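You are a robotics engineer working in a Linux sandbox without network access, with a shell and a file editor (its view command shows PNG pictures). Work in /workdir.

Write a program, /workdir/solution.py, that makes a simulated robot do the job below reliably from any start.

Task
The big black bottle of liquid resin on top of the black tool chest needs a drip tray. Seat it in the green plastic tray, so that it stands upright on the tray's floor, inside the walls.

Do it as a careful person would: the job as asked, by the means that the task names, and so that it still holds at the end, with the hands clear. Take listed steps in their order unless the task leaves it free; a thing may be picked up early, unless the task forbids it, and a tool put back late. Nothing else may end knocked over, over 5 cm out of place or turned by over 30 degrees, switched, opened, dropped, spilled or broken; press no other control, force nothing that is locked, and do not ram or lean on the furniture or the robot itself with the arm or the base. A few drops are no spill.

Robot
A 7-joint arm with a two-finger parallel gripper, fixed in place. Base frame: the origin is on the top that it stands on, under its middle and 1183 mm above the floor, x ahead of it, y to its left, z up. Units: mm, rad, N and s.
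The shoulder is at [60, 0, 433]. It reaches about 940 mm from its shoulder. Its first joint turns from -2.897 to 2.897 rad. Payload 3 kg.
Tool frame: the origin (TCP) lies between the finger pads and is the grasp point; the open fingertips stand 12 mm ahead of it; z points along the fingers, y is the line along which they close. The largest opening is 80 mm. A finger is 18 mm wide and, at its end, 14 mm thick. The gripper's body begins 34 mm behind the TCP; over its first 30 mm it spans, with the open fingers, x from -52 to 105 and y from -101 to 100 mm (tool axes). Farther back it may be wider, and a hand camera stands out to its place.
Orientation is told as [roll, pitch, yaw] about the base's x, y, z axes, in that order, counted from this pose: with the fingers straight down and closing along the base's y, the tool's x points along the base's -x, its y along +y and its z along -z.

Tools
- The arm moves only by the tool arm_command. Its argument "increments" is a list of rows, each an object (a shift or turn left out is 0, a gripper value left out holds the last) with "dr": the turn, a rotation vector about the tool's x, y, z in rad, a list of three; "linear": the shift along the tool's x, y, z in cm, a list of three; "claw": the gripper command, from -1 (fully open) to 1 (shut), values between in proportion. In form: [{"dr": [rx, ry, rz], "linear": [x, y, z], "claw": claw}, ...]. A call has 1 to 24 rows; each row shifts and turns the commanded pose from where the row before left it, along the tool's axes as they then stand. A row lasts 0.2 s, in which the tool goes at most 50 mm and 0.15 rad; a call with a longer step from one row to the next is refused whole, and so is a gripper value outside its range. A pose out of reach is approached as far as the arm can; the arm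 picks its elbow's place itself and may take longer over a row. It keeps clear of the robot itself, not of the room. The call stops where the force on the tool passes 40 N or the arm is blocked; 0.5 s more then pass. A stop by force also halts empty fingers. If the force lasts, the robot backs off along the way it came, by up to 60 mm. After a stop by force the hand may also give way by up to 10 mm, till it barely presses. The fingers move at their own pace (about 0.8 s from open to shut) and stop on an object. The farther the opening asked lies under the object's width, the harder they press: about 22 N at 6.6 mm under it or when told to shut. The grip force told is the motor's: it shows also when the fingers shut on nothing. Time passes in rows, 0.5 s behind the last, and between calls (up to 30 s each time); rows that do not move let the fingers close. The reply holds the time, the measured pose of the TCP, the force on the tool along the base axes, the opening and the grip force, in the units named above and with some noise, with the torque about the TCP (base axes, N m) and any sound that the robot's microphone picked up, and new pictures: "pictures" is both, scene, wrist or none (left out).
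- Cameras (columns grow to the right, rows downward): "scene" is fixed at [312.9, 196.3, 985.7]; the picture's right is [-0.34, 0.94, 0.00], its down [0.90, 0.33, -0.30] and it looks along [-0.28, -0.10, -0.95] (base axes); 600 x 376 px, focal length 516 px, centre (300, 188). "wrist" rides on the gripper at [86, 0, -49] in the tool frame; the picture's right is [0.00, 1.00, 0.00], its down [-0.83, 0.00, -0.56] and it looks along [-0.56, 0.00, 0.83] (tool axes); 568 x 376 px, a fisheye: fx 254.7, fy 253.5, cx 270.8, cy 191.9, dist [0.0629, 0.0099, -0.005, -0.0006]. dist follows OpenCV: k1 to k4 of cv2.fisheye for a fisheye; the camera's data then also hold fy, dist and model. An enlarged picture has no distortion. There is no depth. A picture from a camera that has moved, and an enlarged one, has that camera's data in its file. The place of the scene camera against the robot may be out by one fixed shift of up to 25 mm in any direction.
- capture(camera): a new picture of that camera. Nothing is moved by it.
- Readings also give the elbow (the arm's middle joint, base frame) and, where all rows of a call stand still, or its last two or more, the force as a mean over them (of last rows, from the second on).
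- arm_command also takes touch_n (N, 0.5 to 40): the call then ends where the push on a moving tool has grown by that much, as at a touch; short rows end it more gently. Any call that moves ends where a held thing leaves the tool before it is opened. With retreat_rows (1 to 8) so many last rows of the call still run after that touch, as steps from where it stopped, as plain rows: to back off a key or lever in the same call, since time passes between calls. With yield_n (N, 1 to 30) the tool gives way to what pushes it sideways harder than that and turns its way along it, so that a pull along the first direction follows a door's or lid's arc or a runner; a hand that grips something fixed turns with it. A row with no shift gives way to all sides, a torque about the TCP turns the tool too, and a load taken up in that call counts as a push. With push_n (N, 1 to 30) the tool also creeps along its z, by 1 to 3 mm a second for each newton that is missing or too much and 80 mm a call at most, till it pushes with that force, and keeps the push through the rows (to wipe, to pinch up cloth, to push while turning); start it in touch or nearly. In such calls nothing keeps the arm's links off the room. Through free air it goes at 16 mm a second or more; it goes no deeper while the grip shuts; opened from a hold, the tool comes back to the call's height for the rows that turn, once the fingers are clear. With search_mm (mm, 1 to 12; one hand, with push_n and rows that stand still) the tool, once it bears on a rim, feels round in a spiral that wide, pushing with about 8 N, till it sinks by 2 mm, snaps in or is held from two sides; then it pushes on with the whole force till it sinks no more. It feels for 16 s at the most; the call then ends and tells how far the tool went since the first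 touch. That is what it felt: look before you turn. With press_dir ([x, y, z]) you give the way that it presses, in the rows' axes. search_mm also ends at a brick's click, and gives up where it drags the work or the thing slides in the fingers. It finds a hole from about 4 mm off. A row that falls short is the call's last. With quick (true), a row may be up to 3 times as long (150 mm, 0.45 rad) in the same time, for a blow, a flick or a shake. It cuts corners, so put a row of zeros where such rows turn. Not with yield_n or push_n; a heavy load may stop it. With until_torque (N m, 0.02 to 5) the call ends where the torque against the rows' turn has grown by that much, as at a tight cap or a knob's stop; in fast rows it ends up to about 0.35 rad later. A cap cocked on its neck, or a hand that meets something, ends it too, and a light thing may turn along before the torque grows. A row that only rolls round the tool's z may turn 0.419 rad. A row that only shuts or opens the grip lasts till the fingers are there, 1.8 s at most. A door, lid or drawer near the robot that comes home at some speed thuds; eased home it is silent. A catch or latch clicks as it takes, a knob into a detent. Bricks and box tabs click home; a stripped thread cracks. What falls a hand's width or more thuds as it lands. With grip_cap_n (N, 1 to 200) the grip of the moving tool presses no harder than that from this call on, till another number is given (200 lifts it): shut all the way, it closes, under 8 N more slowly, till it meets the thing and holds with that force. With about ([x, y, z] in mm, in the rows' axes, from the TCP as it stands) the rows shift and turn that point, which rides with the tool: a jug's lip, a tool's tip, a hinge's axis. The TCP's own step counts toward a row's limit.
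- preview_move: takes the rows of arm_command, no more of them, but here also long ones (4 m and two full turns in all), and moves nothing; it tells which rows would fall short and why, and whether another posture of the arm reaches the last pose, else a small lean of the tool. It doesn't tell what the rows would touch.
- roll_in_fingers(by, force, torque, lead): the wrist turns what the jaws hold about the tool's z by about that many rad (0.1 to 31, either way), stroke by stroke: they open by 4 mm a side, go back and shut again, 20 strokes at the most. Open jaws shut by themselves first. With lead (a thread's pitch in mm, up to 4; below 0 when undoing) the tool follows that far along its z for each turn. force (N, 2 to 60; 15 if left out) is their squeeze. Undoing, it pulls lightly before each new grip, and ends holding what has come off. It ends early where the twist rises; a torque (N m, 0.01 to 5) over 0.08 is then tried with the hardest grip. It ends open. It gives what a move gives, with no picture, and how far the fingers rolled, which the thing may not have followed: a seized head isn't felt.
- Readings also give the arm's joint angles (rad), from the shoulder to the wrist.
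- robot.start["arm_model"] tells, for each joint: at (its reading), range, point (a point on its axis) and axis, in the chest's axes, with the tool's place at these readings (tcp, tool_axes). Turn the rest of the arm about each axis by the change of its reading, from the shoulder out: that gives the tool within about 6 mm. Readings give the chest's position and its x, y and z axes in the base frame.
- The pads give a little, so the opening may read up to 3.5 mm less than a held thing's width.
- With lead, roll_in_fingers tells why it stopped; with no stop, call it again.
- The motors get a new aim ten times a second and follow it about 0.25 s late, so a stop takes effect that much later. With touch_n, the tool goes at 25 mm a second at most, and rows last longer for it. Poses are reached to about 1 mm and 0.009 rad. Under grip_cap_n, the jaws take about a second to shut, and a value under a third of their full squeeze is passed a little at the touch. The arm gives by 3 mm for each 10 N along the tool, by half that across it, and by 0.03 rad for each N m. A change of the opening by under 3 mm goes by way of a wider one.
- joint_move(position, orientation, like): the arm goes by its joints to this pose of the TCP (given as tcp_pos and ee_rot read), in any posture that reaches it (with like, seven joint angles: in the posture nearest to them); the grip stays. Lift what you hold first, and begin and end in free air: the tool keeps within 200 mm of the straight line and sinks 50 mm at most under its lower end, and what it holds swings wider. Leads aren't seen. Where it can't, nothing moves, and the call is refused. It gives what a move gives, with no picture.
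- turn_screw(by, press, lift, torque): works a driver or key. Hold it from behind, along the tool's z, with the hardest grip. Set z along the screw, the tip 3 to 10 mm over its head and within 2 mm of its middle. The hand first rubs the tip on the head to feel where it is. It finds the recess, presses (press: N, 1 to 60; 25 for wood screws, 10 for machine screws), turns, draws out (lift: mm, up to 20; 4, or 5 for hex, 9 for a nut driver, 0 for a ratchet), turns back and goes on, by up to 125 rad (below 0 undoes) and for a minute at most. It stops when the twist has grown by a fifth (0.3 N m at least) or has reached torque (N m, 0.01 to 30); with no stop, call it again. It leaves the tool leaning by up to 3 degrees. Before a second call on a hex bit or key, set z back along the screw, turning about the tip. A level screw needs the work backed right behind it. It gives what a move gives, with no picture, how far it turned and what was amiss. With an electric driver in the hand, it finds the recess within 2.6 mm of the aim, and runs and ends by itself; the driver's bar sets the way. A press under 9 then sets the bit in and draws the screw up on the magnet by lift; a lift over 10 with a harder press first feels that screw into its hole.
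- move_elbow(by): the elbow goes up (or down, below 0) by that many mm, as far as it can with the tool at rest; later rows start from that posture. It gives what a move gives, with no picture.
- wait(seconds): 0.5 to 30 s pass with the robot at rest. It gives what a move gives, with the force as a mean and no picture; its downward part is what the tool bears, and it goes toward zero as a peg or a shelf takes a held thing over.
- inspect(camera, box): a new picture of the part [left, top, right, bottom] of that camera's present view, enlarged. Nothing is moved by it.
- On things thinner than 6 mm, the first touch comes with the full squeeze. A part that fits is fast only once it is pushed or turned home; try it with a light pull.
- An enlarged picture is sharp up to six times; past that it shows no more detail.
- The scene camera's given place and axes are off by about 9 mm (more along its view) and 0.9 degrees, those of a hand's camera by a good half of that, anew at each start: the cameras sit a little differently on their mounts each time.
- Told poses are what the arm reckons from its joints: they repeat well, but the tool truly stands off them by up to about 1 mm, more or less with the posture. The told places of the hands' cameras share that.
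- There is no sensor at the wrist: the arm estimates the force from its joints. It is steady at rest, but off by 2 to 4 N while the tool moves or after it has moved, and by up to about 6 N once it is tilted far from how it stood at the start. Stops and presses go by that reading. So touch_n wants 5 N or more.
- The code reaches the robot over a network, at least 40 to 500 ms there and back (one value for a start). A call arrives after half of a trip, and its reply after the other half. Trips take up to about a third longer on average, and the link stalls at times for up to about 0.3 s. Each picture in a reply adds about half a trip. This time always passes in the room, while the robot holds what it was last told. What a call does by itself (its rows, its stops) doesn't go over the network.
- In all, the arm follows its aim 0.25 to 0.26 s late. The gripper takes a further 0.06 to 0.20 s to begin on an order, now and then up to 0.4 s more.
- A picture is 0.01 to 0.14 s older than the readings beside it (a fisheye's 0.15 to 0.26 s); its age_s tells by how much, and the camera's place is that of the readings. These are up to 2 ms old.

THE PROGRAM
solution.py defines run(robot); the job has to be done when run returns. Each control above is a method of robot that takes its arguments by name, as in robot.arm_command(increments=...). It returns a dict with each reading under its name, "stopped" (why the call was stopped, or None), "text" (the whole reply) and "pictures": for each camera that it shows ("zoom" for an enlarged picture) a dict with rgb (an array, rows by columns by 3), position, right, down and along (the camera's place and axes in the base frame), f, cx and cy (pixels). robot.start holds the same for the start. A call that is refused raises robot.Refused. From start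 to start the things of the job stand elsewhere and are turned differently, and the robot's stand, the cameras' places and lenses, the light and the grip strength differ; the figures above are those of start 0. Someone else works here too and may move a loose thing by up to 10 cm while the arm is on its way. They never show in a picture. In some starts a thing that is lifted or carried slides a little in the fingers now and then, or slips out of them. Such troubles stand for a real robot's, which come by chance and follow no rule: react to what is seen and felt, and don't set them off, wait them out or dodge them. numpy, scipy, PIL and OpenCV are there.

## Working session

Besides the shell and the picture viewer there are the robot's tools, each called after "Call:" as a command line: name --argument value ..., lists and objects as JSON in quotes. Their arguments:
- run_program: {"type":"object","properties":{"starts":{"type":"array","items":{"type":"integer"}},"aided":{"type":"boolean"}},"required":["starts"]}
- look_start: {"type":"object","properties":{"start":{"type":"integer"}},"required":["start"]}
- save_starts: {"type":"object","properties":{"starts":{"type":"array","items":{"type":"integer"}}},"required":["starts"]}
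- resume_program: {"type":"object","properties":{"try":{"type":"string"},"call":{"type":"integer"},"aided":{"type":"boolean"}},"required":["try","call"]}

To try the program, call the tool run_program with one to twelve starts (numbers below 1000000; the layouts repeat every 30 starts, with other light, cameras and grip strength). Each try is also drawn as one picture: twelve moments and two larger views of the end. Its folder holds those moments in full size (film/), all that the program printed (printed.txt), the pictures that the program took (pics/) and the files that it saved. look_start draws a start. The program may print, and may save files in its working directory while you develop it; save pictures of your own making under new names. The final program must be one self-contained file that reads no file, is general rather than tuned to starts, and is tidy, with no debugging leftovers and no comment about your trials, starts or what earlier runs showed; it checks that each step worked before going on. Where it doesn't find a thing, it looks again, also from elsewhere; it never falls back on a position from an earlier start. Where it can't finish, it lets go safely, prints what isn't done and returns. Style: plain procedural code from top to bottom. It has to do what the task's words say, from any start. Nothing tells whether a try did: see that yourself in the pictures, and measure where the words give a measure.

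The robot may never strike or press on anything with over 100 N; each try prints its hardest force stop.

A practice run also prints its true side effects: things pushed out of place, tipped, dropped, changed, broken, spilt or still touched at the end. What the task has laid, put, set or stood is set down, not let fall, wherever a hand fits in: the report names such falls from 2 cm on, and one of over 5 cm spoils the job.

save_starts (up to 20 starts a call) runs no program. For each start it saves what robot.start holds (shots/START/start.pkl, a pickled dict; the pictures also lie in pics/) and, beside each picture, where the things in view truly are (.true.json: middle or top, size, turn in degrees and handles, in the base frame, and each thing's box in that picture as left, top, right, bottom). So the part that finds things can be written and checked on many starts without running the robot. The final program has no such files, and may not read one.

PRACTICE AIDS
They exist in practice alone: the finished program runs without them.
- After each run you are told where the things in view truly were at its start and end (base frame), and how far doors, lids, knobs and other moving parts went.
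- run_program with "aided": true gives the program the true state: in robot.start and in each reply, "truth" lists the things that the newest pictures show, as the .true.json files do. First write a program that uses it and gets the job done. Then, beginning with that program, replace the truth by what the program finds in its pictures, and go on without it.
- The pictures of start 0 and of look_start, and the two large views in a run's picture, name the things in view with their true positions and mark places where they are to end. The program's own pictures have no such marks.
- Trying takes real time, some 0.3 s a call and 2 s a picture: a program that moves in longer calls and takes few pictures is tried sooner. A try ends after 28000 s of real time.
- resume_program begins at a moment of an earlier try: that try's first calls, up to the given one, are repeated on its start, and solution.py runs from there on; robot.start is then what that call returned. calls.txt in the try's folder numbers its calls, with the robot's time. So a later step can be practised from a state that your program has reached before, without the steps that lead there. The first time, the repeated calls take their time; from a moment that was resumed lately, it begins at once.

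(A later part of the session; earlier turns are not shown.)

```bash
cd /workdir && cp main.py solution.py && ls && cat main.py | sed -n 1,520p
```

```text
caltune.py
chest.py
crops.py
drill.py
explore.py
geo.py
harness.py
kin.py
main.py
main_v1.py
main_v2.py
main_v3.py
off.py
ov.py
painttest.py
pics
plantest.py
runs
sheet.py
shots
showcal.py
solution.py
start0
t.py
t2.py
t3.py
tr.sh
vis.py
"""Stand the black resin bottle upright in the green tray.

Lengths are in mm and places in the base frame, where z = 0 is the top of the tool chest.
A tool pose is (place, axes), a bottle pose is (foot, axis), a pose on the top is (x, y, yaw).
A solid is (pose on the top, boxes, radius by which the boxes are widened sideways).
The namespace `job` holds the robot, its latest readings and what has been seen so far.
"""
from itertools import product
from types import SimpleNamespace

import cv2
import numpy as np
from scipy.ndimage import map_coordinates
from scipy.optimize import least_squares
from scipy.spatial import ConvexHull
from scipy.spatial.transform import Rotation

UP = np.array([0.0, 0.0, 1.0])
FINGERS_DOWN = np.diag([-1.0, 1.0, -1.0])

# The things. The bottle is turned from a profile of (radius, height) and is held by its cap.
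PROFILE = np.array([[36, 2], [36, 122.5], [33.5, 129], [19.8, 143.5], [19.8, 174.5]])
BOTTLE_RADIUS, CAP_RADIUS = PROFILE[[0, -1], 0]
MIDDLE_HEIGHT = 75.0
GRIP_HEIGHT = 158.0
TRAY = np.array([[[-50, -80, 0], [50, 80, 3]],
                 [[-50, -80, 0], [50, -77, 41]], [[-50, 77, 0], [50, 80, 75]],
                 [[-50, -80, 0], [-47, 80, 41]], [[-50, -45, 0], [-47, 80, 75]],
                 [[47, -80, 0], [50, 80, 41]], [[47, -45, 0], [50, 80, 75]]], float)
TRAY_PLAY = np.array([47.0, 77.0]) - BOTTLE_RADIUS
PAINT = np.array([[[-22, -10, 0], [22, 10, 113]], [[-10, -22, 0], [10, 22, 113]]], float)

# The robot's own stand: plate, foot, column and camera pole.
COLUMN = np.array([60.0, 0.0, 0.0])
POLE_AZIMUTH = 2.5
PLATE = np.array([[[-200, -130, 75], [150, 215, 100]]], float)
STAND = [((0, 0, 0), PLATE, 0),
         ((0, 0, 0), np.array([[[-65, -60, 100], [95, 60, 180]]]), 35),
         ((60, 0, 0), np.array([[[-20, 0, 100], [0, 0, 500]]]), 62),
         ((-165, 168, 0), np.array([[[0, 0, 100], [0, 0, 1200]]]), 32)]
# Balls (x, y, z, radius) in the tool frame that cover the open fingers, hand, camera and wrist.
HAND = np.array([(0, side * y, z, r) for side in (-1, 1) for y, z, r in ((47, 2, 11), (54, -18, 13))]
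                + [(x, y, z, 13) for x, y, z in product((-39, -10, 20), range(-88, 89, 22), (-47, -85))]
                + [(55, 0, -75, 22), (86, 0, -54, 22)] + [(0, 0, z, 50) for z in (-140, -195, -250)], float)

WORK_RADIUS = 750.0
FREE_HEIGHT = 195.0
APPROACH = 62.0
REST_HEIGHT = GRIP_HEIGHT + APPROACH
CARRY_HEIGHTS = np.array([45.0, 100.0, 125.0, 177.0])
BOTTLE_MATCH = 0.42
TRAY_MATCH = 0.75
LIGHT_GRIP, FULL_GRIP = 10, 200
ATTEMPTS = 12


# ---------------------------------------------------------------- geometry

def norm(v):
    return np.linalg.norm(v, axis=-1)


def unit(v):
    return v / np.maximum(norm(v), 1e-9)[..., None]


def turn(vector):
    """The matrix of a rotation vector."""
    return cv2.Rodrigues(np.array(vector, float))[0]


def turn_vector(matrix):
    return Rotation.from_matrix(matrix).as_rotvec()


def level(angle):
    """The horizontal unit vector at this angle from the base's x."""
    return np.stack([np.cos(angle), np.sin(angle), 0 * angle], -1)


def polar(place):
    """Distance and azimuth from the robot's column; the azimuth wraps at the camera pole."""
    x, y = place[:2] - COLUMN[:2]
    return np.hypot(x, y), POLE_AZIMUTH - (POLE_AZIMUTH - np.arctan2(y, x)) % (2 * np.pi)


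def tilt_of(axis):
    return np.arccos(np.clip(axis[2], -1, 1))


def upright(axis):
    return tilt_of(axis) < 0.12


def to_base(pose, points):
    return points @ turn(UP * pose[2]).T + [pose[0], pose[1], 0]


def to_local(pose, points):
    return (points - np.array([pose[0], pose[1], 0])) @ turn(UP * pose[2])


def corners(pose, boxes):
    picks = np.array(list(product((0, 1), repeat=3)))
    return to_base(pose, boxes[:, picks, (0, 1, 2)])


def rings(bottle, profile):
    """Points on circles of the given (radius, height) round the bottle's axis."""
    foot, axis = bottle
    across = level(np.linspace(0, 2 * np.pi, 20, endpoint=False))[:, :2] @ np.linalg.svd(axis[None])[2][1:]
    return np.concatenate([foot + radius * across + height * axis for radius, height in profile])


def distance(points, solids):
    """How far each point is from the nearest of the solids."""
    gaps = []
    for pose, boxes, radius in solids:
        local = to_local(pose, points)[..., None, :]
        out = np.maximum(np.maximum(boxes[:, 0] - local, local - boxes[:, 1]), 0)
        gaps.append(np.hypot(np.maximum(norm(out[..., :2]) - radius, 0), out[..., 2]).min(-1))
    return np.min(gaps, axis=0)


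def climb(rate, start, spread, rounds, count):
    """Maximise rate(rows of parameters) by sampling ever closer round the best rows."""
    random = np.random.default_rng(0)
    rows = start + spread * random.normal(size=(count, len(start)))
    best = start
    for _ in range(rounds):
        rows[0] = best
        values = rate(rows)
        elite = rows[np.argsort(-values)[:count // 6]]
        best, middle = elite[0].copy(), elite.mean(0)
        scatter = random.normal(size=(count, len(elite))) @ (elite - middle) / np.sqrt(len(elite))
        rows = (middle + best) / 2 + 1.2 * scatter
    return best, values.max()


# ---------------------------------------------------------------- pictures

def make_view(picture, mount):
    """An undistorted picture with its camera, colour masks and edge directions."""
    soft = cv2.GaussianBlur(picture["rgb"].astype(np.float32), (0, 0), 0.8)
    smooth = cv2.GaussianBlur(soft, (0, 0), 1.2)
    red, green, blue = np.moveaxis(smooth, -1, 0)
    slope = (cv2.Sobel(soft, -1, 1, 0) + 1j * cv2.Sobel(soft, -1, 0, 1)) @ np.float32([[.3, -.2], [.5, .2], [.2, 0]])
    power = (np.abs(slope) ** 2).sum(-1)
    return mounted({
        "told_eye": np.array(picture["position"], float),
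        "told_axes": np.array([picture["right"], picture["down"], picture["along"]], float).T,
        "f": picture["f"], "centre": np.array([picture["cx"], picture["cy"]]) - 0.5,
        "greenness": soft[..., 1] - soft[..., 0],
        "green": (green - red > 0.3 * green + 3) & (green - blue > 0.4 * (green - red)),
        "teal": (green - red > 0.4 * green + 6) & (np.abs(green - blue) < 0.3 * (green - red)),
        "black": (smooth.max(-1) < 140) & (np.ptp(smooth, axis=-1) < 8 + 0.3 * smooth.max(-1)),
        # Squaring doubles the angle, so that dark-to-light and light-to-dark edges count alike.
        "edges": (slope ** 2).sum(-1) / (cv2.GaussianBlur(power, (0, 0), 2) + 3 * np.median(power) + 1),
    }, mount)


def mounted(view, mount):
    """The view with its camera shifted and turned (in its own axes) from where it was told to be."""
    return dict(view, eye=view["told_eye"] + view["told_axes"] @ mount[:3], axes=view["told_axes"] @ turn(mount[3:]))


def project(view, points):
    seen = (points - view["eye"]) @ view["axes"]
    return seen[..., :2] * (view["f"] / np.maximum(seen[..., 2:], 5)) + view["centre"]


def pixels_at(padded, spots):
    """Values of an image that has been padded by one pixel; the padding stands for all outside."""
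    rows, columns = padded.shape
    return padded[np.clip(spots[..., 1] + 1.5, 0, rows - 1).astype(int),
                  np.clip(spots[..., 0] + 1.5, 0, columns - 1).astype(int)]


def silhouette(view, hulls, step=1):
    """The mask, at every step-th pixel, of convex bodies that are given by their points."""
    mask = np.zeros(view["green"][::step, ::step].shape, np.uint8)
    for points in hulls:
        cv2.fillConvexPoly(mask, cv2.convexHull(np.int32(project(view, points) * 8 / step)), 1, shift=3)
    return mask.view(bool)


def hidden_by(view, bottle=None):
    """The part of a view in which the robot's plate, or the bottle, may hide things on the top."""
    plate = np.array(list(product(*np.linspace(*PLATE[0], 8).T)))
    plate = plate[(plate - view["eye"]) @ view["axes"][:, 2] > 20]
    hulls = [plate] if len(plate) else []
    if bottle is not None:
        hulls += [rings(bottle, [(40, -3), (39, 128), (22, 146)]), rings(bottle, [(23, 143), (23, 177)])]
    return silhouette(view, hulls)


# ---------------------------------------------------------------- the tray and the paint bottle in pictures

def blob_place(view, colour, height, least_area):
    """Where the largest patch of this colour lies over the top, taken to be at this height."""
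    _, _, stats, middles = cv2.connectedComponentsWithStats(view[colour].astype(np.uint8))
    for index in 1 + np.argsort(-stats[1:, cv2.CC_STAT_AREA])[:5]:
        ray = view["axes"] @ np.append((middles[index] - view["centre"]) / view["f"], 1)
        depth = (height - view["eye"][2]) / min(ray[2], -1e-3)
        place = view["eye"] + depth * ray
        if polar(place)[0] < WORK_RADIUS and stats[index, cv2.CC_STAT_AREA] * (depth / view["f"]) ** 2 > least_area:
            return place
    return None


def overlap_rater(views, colour, boxes, near, bottle=None):
    """A function that tells, for poses of the boxes near a place, how well they cover that colour in each view."""
    region = rings((near * (1, 1, 0), UP), [(170, 0), (boxes[..., :2].max() + 60, boxes[..., 2].max())])
    shown = [silhouette(view, [region], 2) & ~hidden_by(view, bottle)[::2, ::2] for view in views]
    coloured = [view[colour][::2, ::2] & free for view, free in zip(views, shown)]

    def rate(poses):
        values = np.zeros((len(poses), len(views)))
        for row, pose in enumerate(poses):
            hulls = corners(pose, boxes)
            for k, view in enumerate(views):
                drawn = silhouette(view, hulls, 2) & shown[k]
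                values[row, k] = np.count_nonzero(drawn & coloured[k]) / (np.count_nonzero(drawn | coloured[k]) + 1)
        return values
    return rate


def fit_tray(views, near, bottle=None):
    """The tray's pose that best explains the green in the views, and its overlap in the worst view."""
    rate = overlap_rater(views, "green", TRAY, near, bottle)
    fits = [climb(lambda poses: rate(poses).mean(1), np.array([near[0], near[1], yaw]), (18, 18, 0.4), 9, 42)
            for yaw in np.arange(4) * np.pi / 2]
    pose = max(fits, key=lambda fit: fit[1])[0]
    return pose, rate([pose]).min()


def tray_borders(view, pose, reach):
    """Points of the tray's outline, their outward normals in the view, and where the green really ends."""
    side = [(-80, 0), (-80, 41), (-45, 41), (-45, 75), (80, 75), (80, 0), (-80, 0)]
    lines = [((x, *a), (x, *b)) for x in (-50, 50) for a, b in zip(side, side[1:])]
    lines += [((-50, *side[k]), (50, *side[k])) for k in (0, 1, 4, 5)]
    cuts = [np.linspace(a, b, int(norm(b - a) / 5)) for a, b in np.array(lines, float)]
    points, ahead = np.concatenate([c[1:-1] for c in cuts]), np.concatenate([c[2:] for c in cuts])
    spots = project(view, to_base(pose, points))
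    normals = unit(project(view, to_base(pose, ahead)) - spots)[:, ::-1] * (1, -1)
    drawn = np.pad(silhouette(view, corners(pose, TRAY)), 1)
    before, behind = pixels_at(drawn, spots + 2.5 * normals), pixels_at(drawn, spots - 2.5 * normals)
    normals[before] *= -1
    offsets = np.arange(-reach - 1, reach + 1.1, 0.25)
    probes = spots[:, None] + offsets[:, None] * normals[:, None]
    greenness = map_coordinates(view["greenness"], (probes[..., 1], probes[..., 0]), order=1, cval=np.nan)
    drop = greenness[:, :-8] - greenness[:, 8:]
    good = (before != behind) & (drop.max(1) > 3) & ~pixels_at(np.pad(hidden_by(view), 1), spots)
    found = spots + offsets[4 + drop.argmax(1), None] * normals
    return points[good], normals[good], found[good]


def calibrate(views, pose):
    """Fit the tray's pose and the hand camera's mounting error to the tray's outline in several views."""
    start = np.r_[pose, np.zeros(6)]
    spread = np.array([100, 100, 1, 3.5, 3.5, 4.5, 0.005, 0.005, 0.005])

    def misfit(values, borders):
        gaps = np.concatenate([((project(mounted(view, values[3:]), to_base(values, points)) - found) * normals).sum(1)
                               for view, (points, normals, found) in zip(views, borders)])
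        # Gaps of over a pixel weigh less, since they mostly come from things in front of the tray.
        return np.r_[0.5 * gaps / np.sqrt(np.hypot(gaps, 1)), (values - start) / spread]

    values = start
    for reach in (12, 9, 6, 4, 3):
        borders = [tray_borders(mounted(view, values[3:]), values[:3], reach) for view in views]
        values = least_squares(misfit, values, x_scale=spread, args=(borders,)).x
    return values[:3], values[3:]


def fit_paint(views, near):
    rate = overlap_rater(views, "teal", PAINT, near)
    return climb(lambda poses: rate(poses).mean(1), near * (1, 1, 0), (20, 20, 0), 7, 36)


def note_paint(job, view):
    """Keep track of the teal paint bottle, which has to be left standing, from the latest views that show it."""
    near = blob_place(view, "teal", 65, 400)
    if near is None:
        return
    pose, match = fit_paint([view], near)
    in_view = pixels_at(np.pad(np.ones_like(view["teal"]), 1), project(view, corners(pose, PAINT))).mean()
    if job.paint is not None and norm(pose - job.paint) < 40:
        job.paint_views = job.paint_views[-4:] + [view]
        job.paint = fit_paint(job.paint_views, job.paint)[0]
    elif job.paint is None or (match > 0.5 and in_view > 0.6):
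        job.paint, job.paint_views = pose, [view]


# ---------------------------------------------------------------- the resin bottle in pictures

def edge_field(view, blur):
    """The view's edges, widened by blur pixels, levelled off at strength 1 and padded."""
    edges = cv2.GaussianBlur(np.dstack([view["edges"].real, view["edges"].imag]), (0, 0), blur)
    edges = (edges[..., 0] + 1j * edges[..., 1]) * np.hypot(blur, 1) / 1.2
    return np.pad(edges / np.maximum(np.abs(edges), 1), 1)


def outline(eye, feet, axes):
    """For many bottle poses: both ends of each piece of the outline, and whether it faces the eye."""
    height = ((eye - feet) * axes).sum(1, keepdims=True)
    aside = eye - feet - height * axes + 1e-6
    frames = np.stack([unit(aside), np.cross(axes, unit(aside)), axes], 1)
    r, h = PROFILE.T
    # Each band of the profile faces the eye where the cosine round the axis is above its limb.
    limbs = (r[:-1] + np.diff(r) / np.diff(h) * (height - h[:-1])) / norm(aside)[:, None]
    lines, shown = [], []
    for (band, pieces), side in product(((0, 10), (2, 2), (3, 3)), (-1, 1)):
        cosine = np.clip(limbs[:, [band]], -1, 1)
        radii, heights = np.linspace(PROFILE[band], PROFILE[band + 1], pieces + 1).T
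        lines.append(np.stack([radii * cosine, radii * side * np.sqrt(1 - cosine ** 2), heights + 0 * cosine], -1))
        shown.append(np.repeat(np.abs(cosine) < 1, pieces, 1))
    angles = np.linspace(0, 2 * np.pi, 21)
    body, bevel, cone, cap = (np.cos(angles[1:] - angles[1] / 2) > limbs[:, [band]] for band in range(4))
    lines += [np.broadcast_to(radius * level(angles) + z * UP, (len(feet), 21, 3)) for radius, z in PROFILE]
    shown += [body | (height < 0), body ^ bevel, bevel ^ cone, cone & cap, cap | (height > h[-1])]
    starts = np.concatenate([line[:, :-1] for line in lines], 1) @ frames + feet[:, None]
    ends = np.concatenate([line[:, 1:] for line in lines], 1) @ frames + feet[:, None]
    return starts, ends, np.concatenate(shown, 1)


def outline_match(views, fields, feet, axes):
    """For many bottle poses: the share of the outline that runs along edges in the views."""
    match = np.zeros(len(feet))
    for (view, field), first in product(zip(views, fields), range(0, len(feet), 400)):
        part = slice(first, first + 400)
        starts, ends, shown = outline(view["eye"], feet[part], axes[part])
        starts, ends = project(view, starts), project(view, ends)
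        way = (ends - starts) @ (1, -1j)
        length = np.abs(way) + 1e-6
        along = -(pixels_at(field, (starts + ends) / 2) * way ** 2).real / length
        match[part] += (along * shown).sum(1) / (length * shown).sum(1)
    return match / len(views)


def refine_bottle(views, bottle, shift, swing):
    """The best matching pose near this one, and its match. With no swing it stays on its level."""
    foot, axis = bottle
    across = np.linalg.svd(axis[None])[2][1:]

    def poses(rows):
        axes = unit(axis + rows[:, 3:] @ across)
        return foot + rows[:, :3] + GRIP_HEIGHT * (axis - axes), axes

    best, spread = np.zeros(5), np.array([shift, shift, shift if swing else 0, swing, swing])
    for blur, share in ((2.5, 1.0), (0.8, 0.3)):
        fields = [edge_field(view, blur) for view in views]
        best, match = climb(lambda rows: outline_match(views, fields, *poses(rows)), best, spread * share,
                            10 if swing else 6, 240 if swing else 90)
    feet, axes = poses(best[None])
    return (feet[0], axes[0]), match


def bottle_guesses(views, near, reach, fallen):
    """The few best distinct poses within reach of a place: upright ones, or leaning and lying ones."""
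    step = 9.0 if fallen else 4.0
    line = np.arange(-reach, reach, step)
    grid = np.stack(np.meshgrid(line, line, 0), -1).reshape(-1, 3)
    grid = grid[norm(grid) < reach] + near * (1, 1, 0)
    # (tilt, height of the foot): on the top, propped on the tray's wall, across the tray, on the plate.
    rests = [(0.0, 0), (0.0, 100)]
    if fallen:
        rests = [(np.pi / 2, 36), (1.35, 37), (1.1, 34), (0.85, 29), (0.6, 22), (0.3, 12), (1.85, 70), (np.pi / 2, 108)]
    blacks = [np.pad(view["black"], 1, constant_values=True) for view in views]
    fields = [edge_field(view, max(1.0, 0.4 * step * view["f"] / norm(view["eye"] - near))) for view in views]
    feet, axes = [], []
    for tilt, height in rests:
        for heading in np.linspace(0, 2 * np.pi, 1 + int(40 * np.sin(tilt)), endpoint=False):
            axis = np.sin(tilt) * level(heading) + np.cos(tilt) * UP
            places = grid - MIDDLE_HEIGHT * axis * (1, 1, 0) + height * UP
            middles = places + MIDDLE_HEIGHT * axis
            places = places[(distance(middles, STAND[:1]) > 8) & (distance(middles, STAND[1:]) > 28)]
            if not fallen and height > 0:
                places = places[distance(places, STAND) < 10]
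            for view, black in zip(views, blacks):
                places = places[pixels_at(black, project(view, places[:, None] + np.outer((150, 170), axis))).all(1)]
            feet.append(places)
            axes.append(np.broadcast_to(axis, places.shape))
    feet, axes = np.concatenate(feet), np.concatenate(axes)
    match = outline_match(views, fields, feet, axes)
    guesses = []
    while len(guesses) < (8 if fallen else 3) and np.any(match > 0):
        best = match.argmax()
        guesses.append(refine_bottle(views, (feet[best], axes[best]), 0.6 * step, 0.1 if fallen else 0))
        match[norm(feet - feet[best]) + MIDDLE_HEIGHT * norm(axes - axes[best]) < 45] = 0
    return sorted(guesses, key=lambda guess: -guess[1])


# ---------------------------------------------------------------- the arm's reach

def read_arm(start):
    """The arm's joints in the base frame and the hand camera in the tool frame."""
    model, camera = start["arm_model"], start["pictures"]["wrist"]
    axes, origin = np.array(start["chest axes"]), np.array(start["chest position"])
    low, high = np.array(model["range"]).T
    place, tool = tool_pose(start)
    return SimpleNamespace(
        at=np.array(model["at"]), low=low + 0.04, high=high - 0.04,
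        tcp=np.array(model["tcp"]) @ axes + origin, tool=turn(turn_vector((model["tool_axes"] @ axes).T)),
        points=np.array(model["point"]) @ axes + origin, axes=unit(np.array(model["axis"]) @ axes),
        eye=(camera["position"] - place) @ tool, gaze=camera["along"] @ tool)


def tool_pose(reply):
    return np.array(reply["tcp_pos"]), Rotation.from_euler("xyz", reply["ee_rot"]).as_matrix() @ FINGERS_DOWN


def hand_axes(heading, lean):
    """Tool axes with the camera's side toward heading and the fingers leaning that way by lean."""
    return turn(UP * (heading + np.pi)) @ turn((0, lean, 0)) @ FINGERS_DOWN


def forward(arm, angles):
    """The tool pose at these joint angles, and a point and the axis of each joint."""
    shift, axes, points, joints = np.zeros(3), np.eye(3), [], []
    for point, joint, change in zip(arm.points, arm.axes, angles - arm.at):
        points.append(axes @ point + shift)
        joints.append(axes @ joint)
        axes = axes @ turn(joint * change)
        shift = points[-1] - axes @ point
    return axes @ arm.tcp + shift, axes @ arm.tool, np.array(points), np.array(joints)


def posture(arm, pose, angles=None):
    """Joint angles for a tool pose, near the given ones or else with the elbow up; None if out of reach."""
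    place, axes = pose
    if angles is None:
        azimuth = polar(place - 150 * axes[:, 2])[1]
        first = np.clip(azimuth, -2.6, 2.6)
        angles = np.array([first, 0, azimuth - first, 2.5, 0, 0.7, 0])
        rest = forward(arm, angles)[1].T @ axes
        lowest = (arm.low[6] + arm.high[6]) / 2 - np.pi
        angles[6] = lowest + (np.arctan2(rest[1, 0] - rest[0, 1], rest[0, 0] + rest[1, 1]) - lowest) % (2 * np.pi)
    for _ in range(25):
        tcp, tool, points, joints = forward(arm, angles)
        error = np.r_[(place - tcp) / 300, cv2.Rodrigues(axes @ tool.T)[0].ravel()]
        if np.abs(error).max() < 2e-3:
            return angles
        rates = np.vstack([np.cross(joints, tcp - points).T / 300, joints.T])
        change = rates.T @ np.linalg.solve(rates @ rates.T + 1e-3 * np.eye(6), error)
        angles = np.clip(angles + change / max(1, np.abs(change).max() / 0.4), arm.low, arm.high)
    return None


def obstacles(job):
    solids = list(STAND)
    if job.tray is not None:
        solids.append((job.tray, TRAY[1:], 0))
    if job.paint is not None:
        solids.append((job.paint, np.array([[[0, 0, 0], [0, 0, 152]]]), 32))
    return solids


def clearance(job, angles, floor=0.0):
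    """The least gap between the arm and the obstacles, or a level floor."""
    tcp, tool, points, _ = forward(job.arm, angles)
    middles = np.vstack([HAND[:, :3] @ tool.T + tcp, np.linspace(points[3], points[5], 5)])
    radii = np.r_[HAND[:, 3], 90, 80, 80, 75, 70]
    return (np.minimum(distance(middles, obstacles(job)), middles[:, 2] - floor) - radii).min()


def passable(job, poses, gap, angles=None, floor=0.0):
    """The joint angles after going through these tool poses, or None where the arm can't with this gap."""
    for pose in poses:
        angles = posture(job.arm, pose, angles)
        if angles is None or clearance(job, angles, floor) < gap:
            return None
    return angles


def standing_gap(feet, solids):
    """The gap between the solids and the upright bottle, for each place of its foot."""
    widened = [(pose, boxes, radius + BOTTLE_RADIUS) for pose, boxes, radius in solids]
    return distance(feet[..., None, :] + np.outer(np.arange(0, 126, 25), UP), widened).min(-1)


def fallen_gaps(job, feet, axes):
    """The gaps between the obstacles and four balls that fill the bottle, the cap's last, for each pose."""
    balls = feet[..., None, :] + np.array([[25], [60], [100], [GRIP_HEIGHT]]) * axes[..., None, :]
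    return distance(balls, obstacles(job)) - (37, 37, 37, 24)


def comes_free(job, feet, axes):
    """Whether the fallen bottle, which may touch things at first, stays clear of them through these poses."""
    gaps = fallen_gaps(job, feet, axes).min(-1)
    return all(gaps >= min(gaps[0] - 5, 10))


def overhang(job, places):
    """How far places lie outside the area that is known to be the top, because things have rested there."""
    rests = job.rests + list(corners(job.tray, TRAY[:1])[0]) + ([] if job.paint is None else [job.paint])
    sides = ConvexHull(np.array(rests)[:, :2]).equations
    return np.maximum((places[..., :2] @ sides[:, :2].T + sides[:, 2]).max(-1), 0)


# ---------------------------------------------------------------- moving and looking

def follow(job, poses, speed, **options):
    """Take the tool straight from pose to pose at speed mm/s. False if it was stopped or lost its hold."""
    place, axes = tool_pose(job.now)
    held, rows = holding(job), []
    for next_place, next_axes in poses:
        swing = turn_vector(axes.T @ next_axes)
        count = 1 + int(max(norm(next_place - place), 150 * norm(swing)) / (0.2 * speed))
        for _ in range(count):
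            rows.append({"linear": ((next_place - place) @ axes / count / 10).tolist(), "dr": (swing / count).tolist()})
            axes = axes @ turn(swing / count)
        place = next_place
    for first in range(0, len(rows), 24):
        job.now = job.robot.arm_command(increments=rows[first:first + 24], **options)
        if job.now["stopped"] or (held and not holding(job)):
            return False
    return True
```

```bash
cd /workdir && sed -n 520,1000p main.py
```

```text
def go_to_height(job, height, speed, **options):
    place, axes = tool_pose(job.now)
    return follow(job, [(place * (1, 1, 0) + height * UP, axes)], speed, **options)


def set_claw(job, claw):
    job.now = job.robot.arm_command(increments=[{"claw": claw}, {}, {}], grip_cap_n=FULL_GRIP)


def holding(job):
    return job.now["grasp_force"] > 5 and job.now["gripper_width"] > 20


def travel(job, goal):
    """Take the empty hand through free air to these joint angles. False if it did not get there."""
    start = np.array(job.now["joint angles"])
    tucked = [np.array([q[0], -0.6, q[2], 2.6, 0, 1.25, q[6]]) for q in (start, goal)]
    gap = min(12, clearance(job, start, FREE_HEIGHT) - 3, clearance(job, goal, FREE_HEIGHT) - 3)
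    for route in ([start, goal], [start, tucked[0], goal], [start, tucked[1], goal], [start, *tucked, goal]):
        legs = list(zip(route, route[1:]))
        if all(clearance(job, angles, FREE_HEIGHT - 10) >= gap for a, b in legs for angles in np.linspace(a, b, 25)):
            break
    else:
        return False
    for a, b in legs:
        for angles in np.linspace(a, b, 2 + int(np.abs(b - a)[:4].sum() / 1.6))[1:]:
            place, axes = forward(job.arm, angles)[:2]
            orientation = Rotation.from_matrix(axes @ FINGERS_DOWN).as_euler("xyz")
            try:
                job.now = job.robot.joint_move(position=place.tolist(), orientation=orientation.tolist(),
                                               like=angles.tolist())
            except job.robot.Refused:
                return False
            if job.now["stopped"]:
                return False
    return True


def scene_view(job):
    return make_view(job.robot.capture(camera="scene")["pictures"]["scene"], np.zeros(6))


def wrist_view(job):
    """The middle of the hand camera's picture, enlarged so that it has no distortion."""
    camera = job.robot.start["pictures"]["wrist"]
    half = 0.46 * min(camera["rgb"].shape[:2])
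    box = [int(camera[middle] + side * half) for side in (-1, 1) for middle in ("cx", "cy")]
    view = make_view(job.robot.inspect(camera="wrist", box=box)["pictures"]["zoom"], job.mount)
    note_paint(job, view)
    return view


def look_at(job, target, span, spins):
    """Views of a place from about span away, with the hand spun by each angle from camera-inward."""
    azimuth = polar(target)[1]
    views = []
    for spin in spins:
        leans = (0.6, 0.4, 0.8, 1.0) if spin == 0 else (0.0, 0.2, 0.4, 0.6, 0.8, 1.0)
        for extra, lean in product((0, 60), leans):
            axes = hand_axes(azimuth + np.pi, lean) @ turn(UP * spin)
            place = target - axes @ (job.arm.eye + (span + extra) * job.arm.gaze)
            angles = passable(job, [(place, axes)], 20, floor=FREE_HEIGHT)
            if angles is not None and travel(job, angles):
                views.append(wrist_view(job))
                break
    return views


def places_round(job):
    """Places all round the stand to look at when a thing is missing, the nearest to the hand first."""
    hand = polar(tool_pose(job.now)[0])[1]
    return [COLUMN + 350 * level(azimuth) + 50 * UP
            for azimuth in sorted(np.arange(-3.1, 1.8, 0.8), key=lambda azimuth: abs(azimuth - hand))]


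# ---------------------------------------------------------------- finding the things

def measure_tray(job, near, bottle):
    """Look at the tray from three sides for its pose; the first time, this also calibrates the hand camera."""
    views = look_at(job, near * (1, 1, 0) + 35 * UP, 340, [0])
    near = blob_place(views[0], "green", 35, 1500) if views else None
    if near is None:
        return False
    views += look_at(job, near, 290, [1.5, -1.6])
    pose, mount = fit_tray(views, near, bottle)[0], job.mount
    if job.tray is None:
        pose, mount = calibrate(views, pose)
    match = overlap_rater([mounted(view, mount) for view in views], "green", TRAY, pose, bottle)([pose])
    if len(views) < 2 or match.min() < 0.55 or match.mean() < TRAY_MATCH:
        return False
    job.tray, job.mount = pose, mount
    return True


def find_tray(job, bottle=None):
    """Look for the tray where it last was, where the scene camera shows green, and then all round."""
    if job.tray is not None and measure_tray(job, job.tray, bottle):
        return True
    for place in places_round(job):
        near = blob_place(scene_view(job), "green", 35, 1500)
        if (near is not None and measure_tray(job, near, bottle)) or measure_tray(job, place, bottle):
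            return True
    return False


def measure_bottle(job, near):
    """The bottle's pose, however it stands or lies, from two views of this place; None if it isn't there."""
    views = look_at(job, near * (1, 1, 0) + MIDDLE_HEIGHT * UP, 330, [-1.3, 0])
    for fallen in (False, True) if views else ():
        for bottle, _ in bottle_guesses(views, near, 220, fallen)[:1]:
            (foot, axis), match = refine_bottle(views, bottle, 3, 0.06)
            if match > BOTTLE_MATCH and upright(axis):
                ground = 0 if foot[2] < 15 else foot[2]
                return refine_bottle(views, ((foot + 140 * axis) * (1, 1, 0) + ground * UP, UP), 3, 0)[0]
            if match > BOTTLE_MATCH:
                return foot, axis
    return None


def bottle_hints(job, likely):
    """Places to look for the bottle: the likely ones, what the scene camera suggests, then all round."""
    yield from likely
    for count, place in enumerate(places_round(job)):
        if count % 3 == 0:
            view = scene_view(job)
            guesses = bottle_guesses([view], COLUMN, WORK_RADIUS, False)
            if job.home is not None:
                guesses += bottle_guesses([view], likely[0], 400, True)
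            for (foot, axis), _ in sorted(guesses, key=lambda guess: -guess[1])[:2]:
                yield foot + MIDDLE_HEIGHT * axis
        yield place


def find_bottle(job, likely):
    """The bottle's pose or None. Where it rests on the top is noted, and where it stands becomes its home."""
    for place in bottle_hints(job, likely):
        bottle = measure_bottle(job, place)
        if bottle is not None:
            job.rests += [point for point in rings(bottle, PROFILE[:2]) if point[2] < 6]
            if upright(bottle[1]) and bottle[0][2] < 15:
                job.home = bottle[0]
            return bottle
    return None


def seated(job, bottle):
    foot, axis = bottle
    return upright(axis) and abs(foot[2]) < 15 and all(np.abs(to_local(job.tray, foot)[:2]) < TRAY_PLAY + 4)


# ---------------------------------------------------------------- planning

def cheapest_first(options):
    return [option for _, option in sorted(options, key=lambda pair: pair[0])]


def tray_spots(job):
    """Places on the tray's middle line that the bottle can be lowered to, the best first."""
    spots = to_base(job.tray, np.array([(0.0, y, 0) for y in (0, -10, 10, -20, 20, -30, 30)]))
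    return cheapest_first(zip(-np.minimum(standing_gap(spots, STAND), 18), spots))[:3]


def routes(job, start, end):
    """Ways for the bottle's foot round the column and clear of all things; short, low ones over the top first."""
    (r0, a0), (r1, a1) = polar(start), polar(end)
    share = np.linspace(0, 1, 2 + int(np.hypot(r1 - r0, (a1 - a0) * (r0 + r1) / 2) / 22))
    found = []
    for bulge, early in product(range(-150, 151, 15), (1, 0.5)) if len(share) > 2 else [(0, 1)]:
        radii = np.maximum(r0 + (r1 - r0) * share + bulge * np.sin(np.pi * share ** early), min(r0, r1, 190))
        track = COLUMN + radii[:, None] * level(a0 + (a1 - a0) * share)
        legs = norm(np.diff(track, axis=0))
        needed = np.minimum(standing_gap(start, obstacles(job)) - 3 + 0.25 * np.r_[0, legs.cumsum()], 20)
        clear = standing_gap(track[:, None] + np.outer(CARRY_HEIGHTS, UP), obstacles(job)) > needed[:, None]
        tiers = np.maximum.accumulate(clear.argmax(1))[1:]
        for lowest in range(tiers[0], len(CARRY_HEIGHTS)) if clear[:, -1].all() else ():
            heights = CARRY_HEIGHTS[np.maximum(tiers, lowest)]
            feet = np.repeat(track, 2, 0)[1:-1] + np.outer(np.repeat(heights, 2), UP)
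            feet = feet[np.r_[True, norm(np.diff(feet, axis=0)) > 0]]
            found.append((legs @ (1 + heights / 60 + overhang(job, track[1:]) / 50) + 3 * heights[-1], feet))
    return cheapest_first(found)


def carry_ways(job, start, spots):
    ranked = [routes(job, start, spot) for spot in spots]
    return [ways[rank] for ways in ranked for rank in (0, 3, 10, 30) if rank < len(ways)]


def plan_carry(job, ways, axes, hang, angles, gap):
    """Tool poses that take the upright bottle along one of the ways; hang is its foot in the tool frame."""
    for twist, feet in product((0, 0.4, -0.4, 0.9, -0.9, 1.5, -1.5, 2.3, -2.3), ways):
        yaws = np.array([polar(foot)[1] for foot in feet]) + np.linspace(0, twist, len(feet))
        turned = [turn(UP * (yaw - yaws[0])) @ axes for yaw in yaws]
        poses = [(foot - tool @ hang, tool) for foot, tool in zip(feet, turned)]
        lowered = [(poses[-1][0] - share * feet[-1][2] * UP, turned[-1]) for share in (0.5, 1)]
        if passable(job, lowered, gap) is not None and passable(job, poses + lowered, gap, angles) is not None:
            return poses
    return None


def plan_reach(job, poses, back, gap):
    """Joint angles in free air, toward back from the first pose, from which the arm gets through all and out."""
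    (first, first_axes), (last, last_axes) = poses[0], poses[-1]
    above = first + back * max(APPROACH, REST_HEIGHT - first[2]) / max(back[2], 0.5)
    start = passable(job, [poses[0], (above, first_axes)], gap)
    way_in = [(place, first_axes) for place in np.linspace(above, first, 7)]
    way_out = [(last + UP * rise, last_axes) for rise in np.linspace(0, max(APPROACH, REST_HEIGHT - last[2]), 4)]
    return None if start is None or passable(job, way_in + poses + way_out, gap, start) is None else start


def plan_pick(job, foot):
    """Joint angles above the standing bottle and the plainest grip on its cap with which it can be carried."""
    inward = polar(foot)[1] + np.pi
    choices = list(product((0, 0.5, -0.5, 1, -1, 1.5, -1.5), (0, 0.2, 0.35, 0.5, 0.65, 0.8)))
    choices += [(np.pi + spin, -lean) for spin, lean in choices]
    ways = carry_ways(job, foot + CARRY_HEIGHTS[0] * UP, tray_spots(job))
    for gap, (spin, lean) in product((15, 4), sorted(choices, key=lambda choice: np.abs(choice).sum())):
        axes = hand_axes(inward + spin, lean)
        poses = [(foot + GRIP_HEIGHT * UP, axes)]
        start = plan_reach(job, poses, UP, gap)
        if start is not None and plan_carry(job, ways, axes, -GRIP_HEIGHT * UP @ axes, start, gap):
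            return start, poses
    return None


def plan_righting(job, bottle):
    """Joint angles above the fallen bottle's cap, and tool poses that drag it clear and tip it up over its rim.

    The fingers lean toward the foot by `first` and end at `last`; what the hand doesn't turn,
    the cap turns between the pads.
    """
    foot, axis = bottle
    tilt, heading = tilt_of(axis), np.arctan2(axis[1], axis[0])
    ahead = level(heading)
    dragged, tipped = np.clip([np.arange(13) / 3, np.arange(-3, 10) / 9], 0, 1)[..., None]
    axes = ahead * np.sin(tilt * (1 - tipped)) + UP * np.cos(tilt * (1 - tipped))
    to_rim = BOTTLE_RADIUS * np.cross(np.cross(UP, ahead), axes)
    rim = foot + to_rim[0]
    options = []
    for drag in (0, 25, 50, 85, 130) if rim[2] < 12 else ():
        feet = rim - to_rim + drag * dragged * ahead - rim[2] * tipped * UP
        if not comes_free(job, feet, axes) or overhang(job, feet[-1]) > 0:
            continue
        cramped = 10 - min(standing_gap(feet[-1], obstacles(job)), 10)
        for side, first, last in product((1, -1), np.arange(-0.8, 1.1, 0.2), np.arange(-0.8, 0.9, 0.2)):
            pivot = tilt - first + last
            if -0.9 < tilt - first < 1.4 and pivot > -0.15:
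                poses = [(cap, hand_axes(heading + np.pi * (side > 0), side * lean))
                         for cap, lean in zip(feet + GRIP_HEIGHT * axes, first + (last - first) * tipped[:, 0])]
                options.append((abs(pivot) + 0.3 * abs(last) + 0.4 * abs(first) + drag / 200 + 0.4 * cramped, poses))
    for gap, poses in product((12, 4), cheapest_first(options)):
        start = plan_reach(job, poses, UP, gap)
        if start is not None:
            return start, poses
    return None


def open_places(job, middle, heading):
    """Places for the lying bottle's middle, each with its turn from heading; near ones with much room first."""
    line = np.arange(-WORK_RADIUS, WORK_RADIUS, 45)
    x, y, swings = (grid.ravel() for grid in np.meshgrid(line, line, np.arange(-2, 2.1, 0.5)))
    middles, axes = np.stack([x, y, 0 * x + BOTTLE_RADIUS], 1), level(heading + swings)
    feet = middles - MIDDLE_HEIGHT * axes
    gaps = fallen_gaps(job, feet, axes)
    costs = (0.15 * norm(middles - middle) + 12 * np.abs(swings) + np.maximum(90 - gaps, 0) @ (0.5, 0, 0, 1)
             + 0.5 * np.maximum(np.abs(norm(feet + GRIP_HEIGHT * axes - COLUMN) - 450) - 100, 0))
    good = (gaps.min(1) > 12) & (overhang(job, middles - 35 * axes) + overhang(job, middles + 35 * axes) == 0)
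    return cheapest_first(zip(costs[good], zip(middles[good], swings[good])))


def plan_shift(job, bottle):
    """Joint angles above the fallen bottle, and tool poses that take it by its body and lay it in the open."""
    foot, axis = bottle
    middle, heading, pitch = foot + MIDDLE_HEIGHT * axis, np.arctan2(axis[1], axis[0]), np.pi / 2 - tilt_of(axis)
    grips = []
    for roll, along, side in product((0, 0.25, -0.25, 0.45, -0.45), (0, -25, 25, -55), (1, -1)):
        axes = turn(axis * roll) @ hand_axes(heading + np.pi * (side > 0), -side * pitch)
        offset = along * axis - 5 * axes[:, 2]
        if passable(job, [(middle + offset, axes)], 3) is not None:
            grips.append((offset, axes))
    for (goal, swing), lift in product(open_places(job, middle, heading)[:60], (4, 45, 90, 120)):
        shares = np.r_[0, np.linspace(0, 1, 14), 1]
        middles = middle + np.outer(shares, (goal - middle) * (1, 1, 0)) + lift * UP
        middles[0], middles[-1] = middle, goal
        turns = np.array([turn(UP * swing * s) @ turn(level(heading + np.pi / 2) * pitch * s) for s in shares])
        for offset, axes in grips if comes_free(job, middles - MIDDLE_HEIGHT * turns @ axis, turns @ axis) else ():
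            poses = list(zip(middles + turns @ offset, turns @ axes))
            start = plan_reach(job, poses, -axes[:, 2], 3) if lift < 10 or norm(offset) < 30 else None
            if start is not None:
                return start, poses
    return None


# ---------------------------------------------------------------- the steps; each returns what went wrong, or None

def take_hold(job, bottle, start, poses, radius):
    """Go to the start angles, correct the poses by a last look, and grip at the first, where the bottle has this radius."""
    if not travel(job, start):
        return "the arm did not get above the bottle"
    (foot, _), match = refine_bottle([wrist_view(job)], bottle, 4, 0)
    poses[:] = [(place + foot - bottle[0], axes) for place, axes in poses]
    if match < 0.8 * BOTTLE_MATCH or norm(foot - bottle[0]) > 12 or passable(job, poses[:1], 0, start) is None:
        return "things have moved"
    if not follow(job, poses[:1], 25, touch_n=8) and norm(tool_pose(job.now)[0] - poses[0][0]) > 5:
        return "the hand met something on its way to the bottle"
    set_claw(job, 1)
    if not holding(job) or abs(job.now["gripper_width"] + 1 - 2 * radius) > 5.5:
        set_claw(job, -1)
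        return "the fingers did not close on the bottle as they should"
    return None


def shift_into_open(job, bottle):
    """Lay the fallen bottle where the hand has room to stand it up."""
    plan = plan_shift(job, bottle)
    trouble = take_hold(job, bottle, *plan, BOTTLE_RADIUS) if plan else "the hand can't get at the fallen bottle"
    if trouble:
        return trouble
    moved = follow(job, plan[1][1:-1], 50)
    if holding(job):
        go_to_height(job, BOTTLE_RADIUS - 5, 15, touch_n=8)
    set_claw(job, -1)
    return None if moved else "the fallen bottle did not get into the open"


def stand_up(job, bottle):
    """Tip the fallen bottle up, gripping so lightly that its cap can turn; or else make room for that."""
    plan = plan_righting(job, bottle)
    if plan is None:
        return shift_into_open(job, bottle)
    trouble = take_hold(job, bottle, *plan, CAP_RADIUS)
    if trouble:
        return trouble
    tipped = follow(job, plan[1][1:], 50, grip_cap_n=LIGHT_GRIP)
    set_claw(job, -1)
    return None if tipped else "the fallen bottle did not come up"


def pick_up(job, bottle):
    """Take the standing bottle by its cap and lift it a little."""
    plan = plan_pick(job, bottle[0])
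    trouble = take_hold(job, bottle, *plan, CAP_RADIUS) if plan else "the hand can't get at the bottle's cap"
    if trouble:
        return trouble
    lifted = go_to_height(job, job.now["tcp_pos"][2] + CARRY_HEIGHTS[0], 60)
    if not holding(job):
        return "the bottle slipped out while it was lifted"
    return None if lifted else "the bottle caught on something"


def held_bottle(job, view):
    """The pose of the bottle as it hangs in the fingers. If it isn't seen, the grip is read anew."""
    plumb = (tool_pose(job.now)[0] - GRIP_HEIGHT * UP, UP)
    seen, match = max((refine_bottle([view], (plumb[0] - slid * UP, UP), 4, 0.1) for slid in (0, 10, 20)),
                      key=lambda fit: fit[1])
    if match > 0.8 * BOTTLE_MATCH:
        return seen
    set_claw(job, 1)
    return plumb


def carry(job, bottle, spots):
    """Bring the held bottle, upright, above one of the spots."""
    if not holding(job):
        return "the bottle slipped out"
    foot, axis = bottle
    place, axes = tool_pose(job.now)
    righted = turn(unit(np.cross(axis, UP)) * tilt_of(axis)) @ axes
    ways, angles = carry_ways(job, foot, spots), np.array(job.now["joint angles"])
    for tool, gap in product((righted, axes), (15, 2)):
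        poses = plan_carry(job, ways, tool, (foot - place) @ axes, angles, gap)
        if poses:
            arrived = follow(job, poses, 60) and norm(tool_pose(job.now)[0] - poses[-1][0]) < 8
            if not holding(job):
                return "the bottle slipped out while it was carried"
            return None if arrived else "the arm stopped short with the bottle"
    return "there is no clear way to carry the bottle"


def bring_over_tray(job):
    """Carry, look, and correct until the bottle is seen to hang over the tray's floor."""
    bottle = held_bottle(job, wrist_view(job))
    for _ in range(5):
        trouble = carry(job, bottle, tray_spots(job))
        if trouble:
            return trouble
        view = wrist_view(job)
        bottle = held_bottle(job, view)
        known = overlap_rater([view], "green", TRAY, job.tray, bottle)([job.tray]).min()
        near = blob_place(view, "green", 35, 100)
        pose, match = (job.tray, 0) if near is None else fit_tray([view], near, bottle)
        if max(known, match) < 0.5:
            return "the tray isn't seen under the bottle"
        if match > known + 0.1:
            job.tray = pose
        elif upright(bottle[1]) and min(norm((bottle[0] - spot)[:2]) for spot in tray_spots(job)) < 5:
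            return None
    return "the bottle did not come to hang upright over the tray"


def set_down(job):
    """Lower the bottle until it bears on something, and let go only if that is lower than the tray's walls."""
    hover = job.now["tcp_pos"][2]
    if holding(job):
        go_to_height(job, GRIP_HEIGHT + 15, 25, touch_n=6)
    for _ in range(5):
        before = job.now["tcp_pos"][2]
        touched = holding(job) and not go_to_height(job, GRIP_HEIGHT - 15, 10, touch_n=6)
        if not touched or before - job.now["tcp_pos"][2] < 2:
            break
    if not holding(job):
        return "the bottle slipped out while it was lowered"
    if not touched or job.now["tcp_pos"][2] > GRIP_HEIGHT + 36:
        go_to_height(job, hover, 50)
        return "the bottle did not come down on a floor"
    set_claw(job, -1)
    return None


def free_hand(job):
    """Get the open hand into free air; a bottle that is still held is first put back where it stood."""
    if holding(job) and job.home is not None and not carry(job, held_bottle(job, wrist_view(job)), [job.home]):
        set_down(job)
    if holding(job):
        go_to_height(job, BOTTLE_RADIUS, 20, touch_n=7)
    if job.now["gripper_width"] < 77:
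        set_claw(job, -1)
    if job.now["tcp_pos"][2] < REST_HEIGHT - 5:
        go_to_height(job, REST_HEIGHT, 70)


def seat_bottle(job):
    overview = make_view(job.robot.start["pictures"]["scene"], np.zeros(6))
    note_paint(job, overview)
    if not find_tray(job):
        return "the green tray wasn't found"
    bottle = find_bottle(job, [foot for (foot, _), _ in bottle_guesses([overview], COLUMN, WORK_RADIUS, False)[:1]])
    for _ in range(ATTEMPTS):
        if bottle is None:
            return "the resin bottle wasn't found"
        if upright(bottle[1]):
            trouble = pick_up(job, bottle) or bring_over_tray(job) or set_down(job)
        else:
            trouble = stand_up(job, bottle)
        free_hand(job)
        bottle = find_bottle(job, [tool_pose(job.now)[0], bottle[0]])
        if not find_tray(job, bottle):
            return "the green tray wasn't found again"
        if trouble is None and bottle is not None and seated(job, bottle):
            return None
        trouble = trouble or "the bottle doesn't stand in the tray yet"
        print("Setback:", trouble)
    return trouble


def run(robot):
    job = SimpleNamespace(robot=robot, now=robot.start, arm=read_arm(robot.start), mount=np.zeros(6),
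                          tray=None, paint=None, paint_views=[], home=None, rests=[np.zeros(3)])
    try:
        trouble = seat_bottle(job)
    except robot.Refused as refusal:
        trouble = f"the robot refused a call ({refusal})"
        free_hand(job)
    print(f"Not done, the bottle is not seated in the tray: {trouble}." if trouble else "The bottle stands in the tray.")
```

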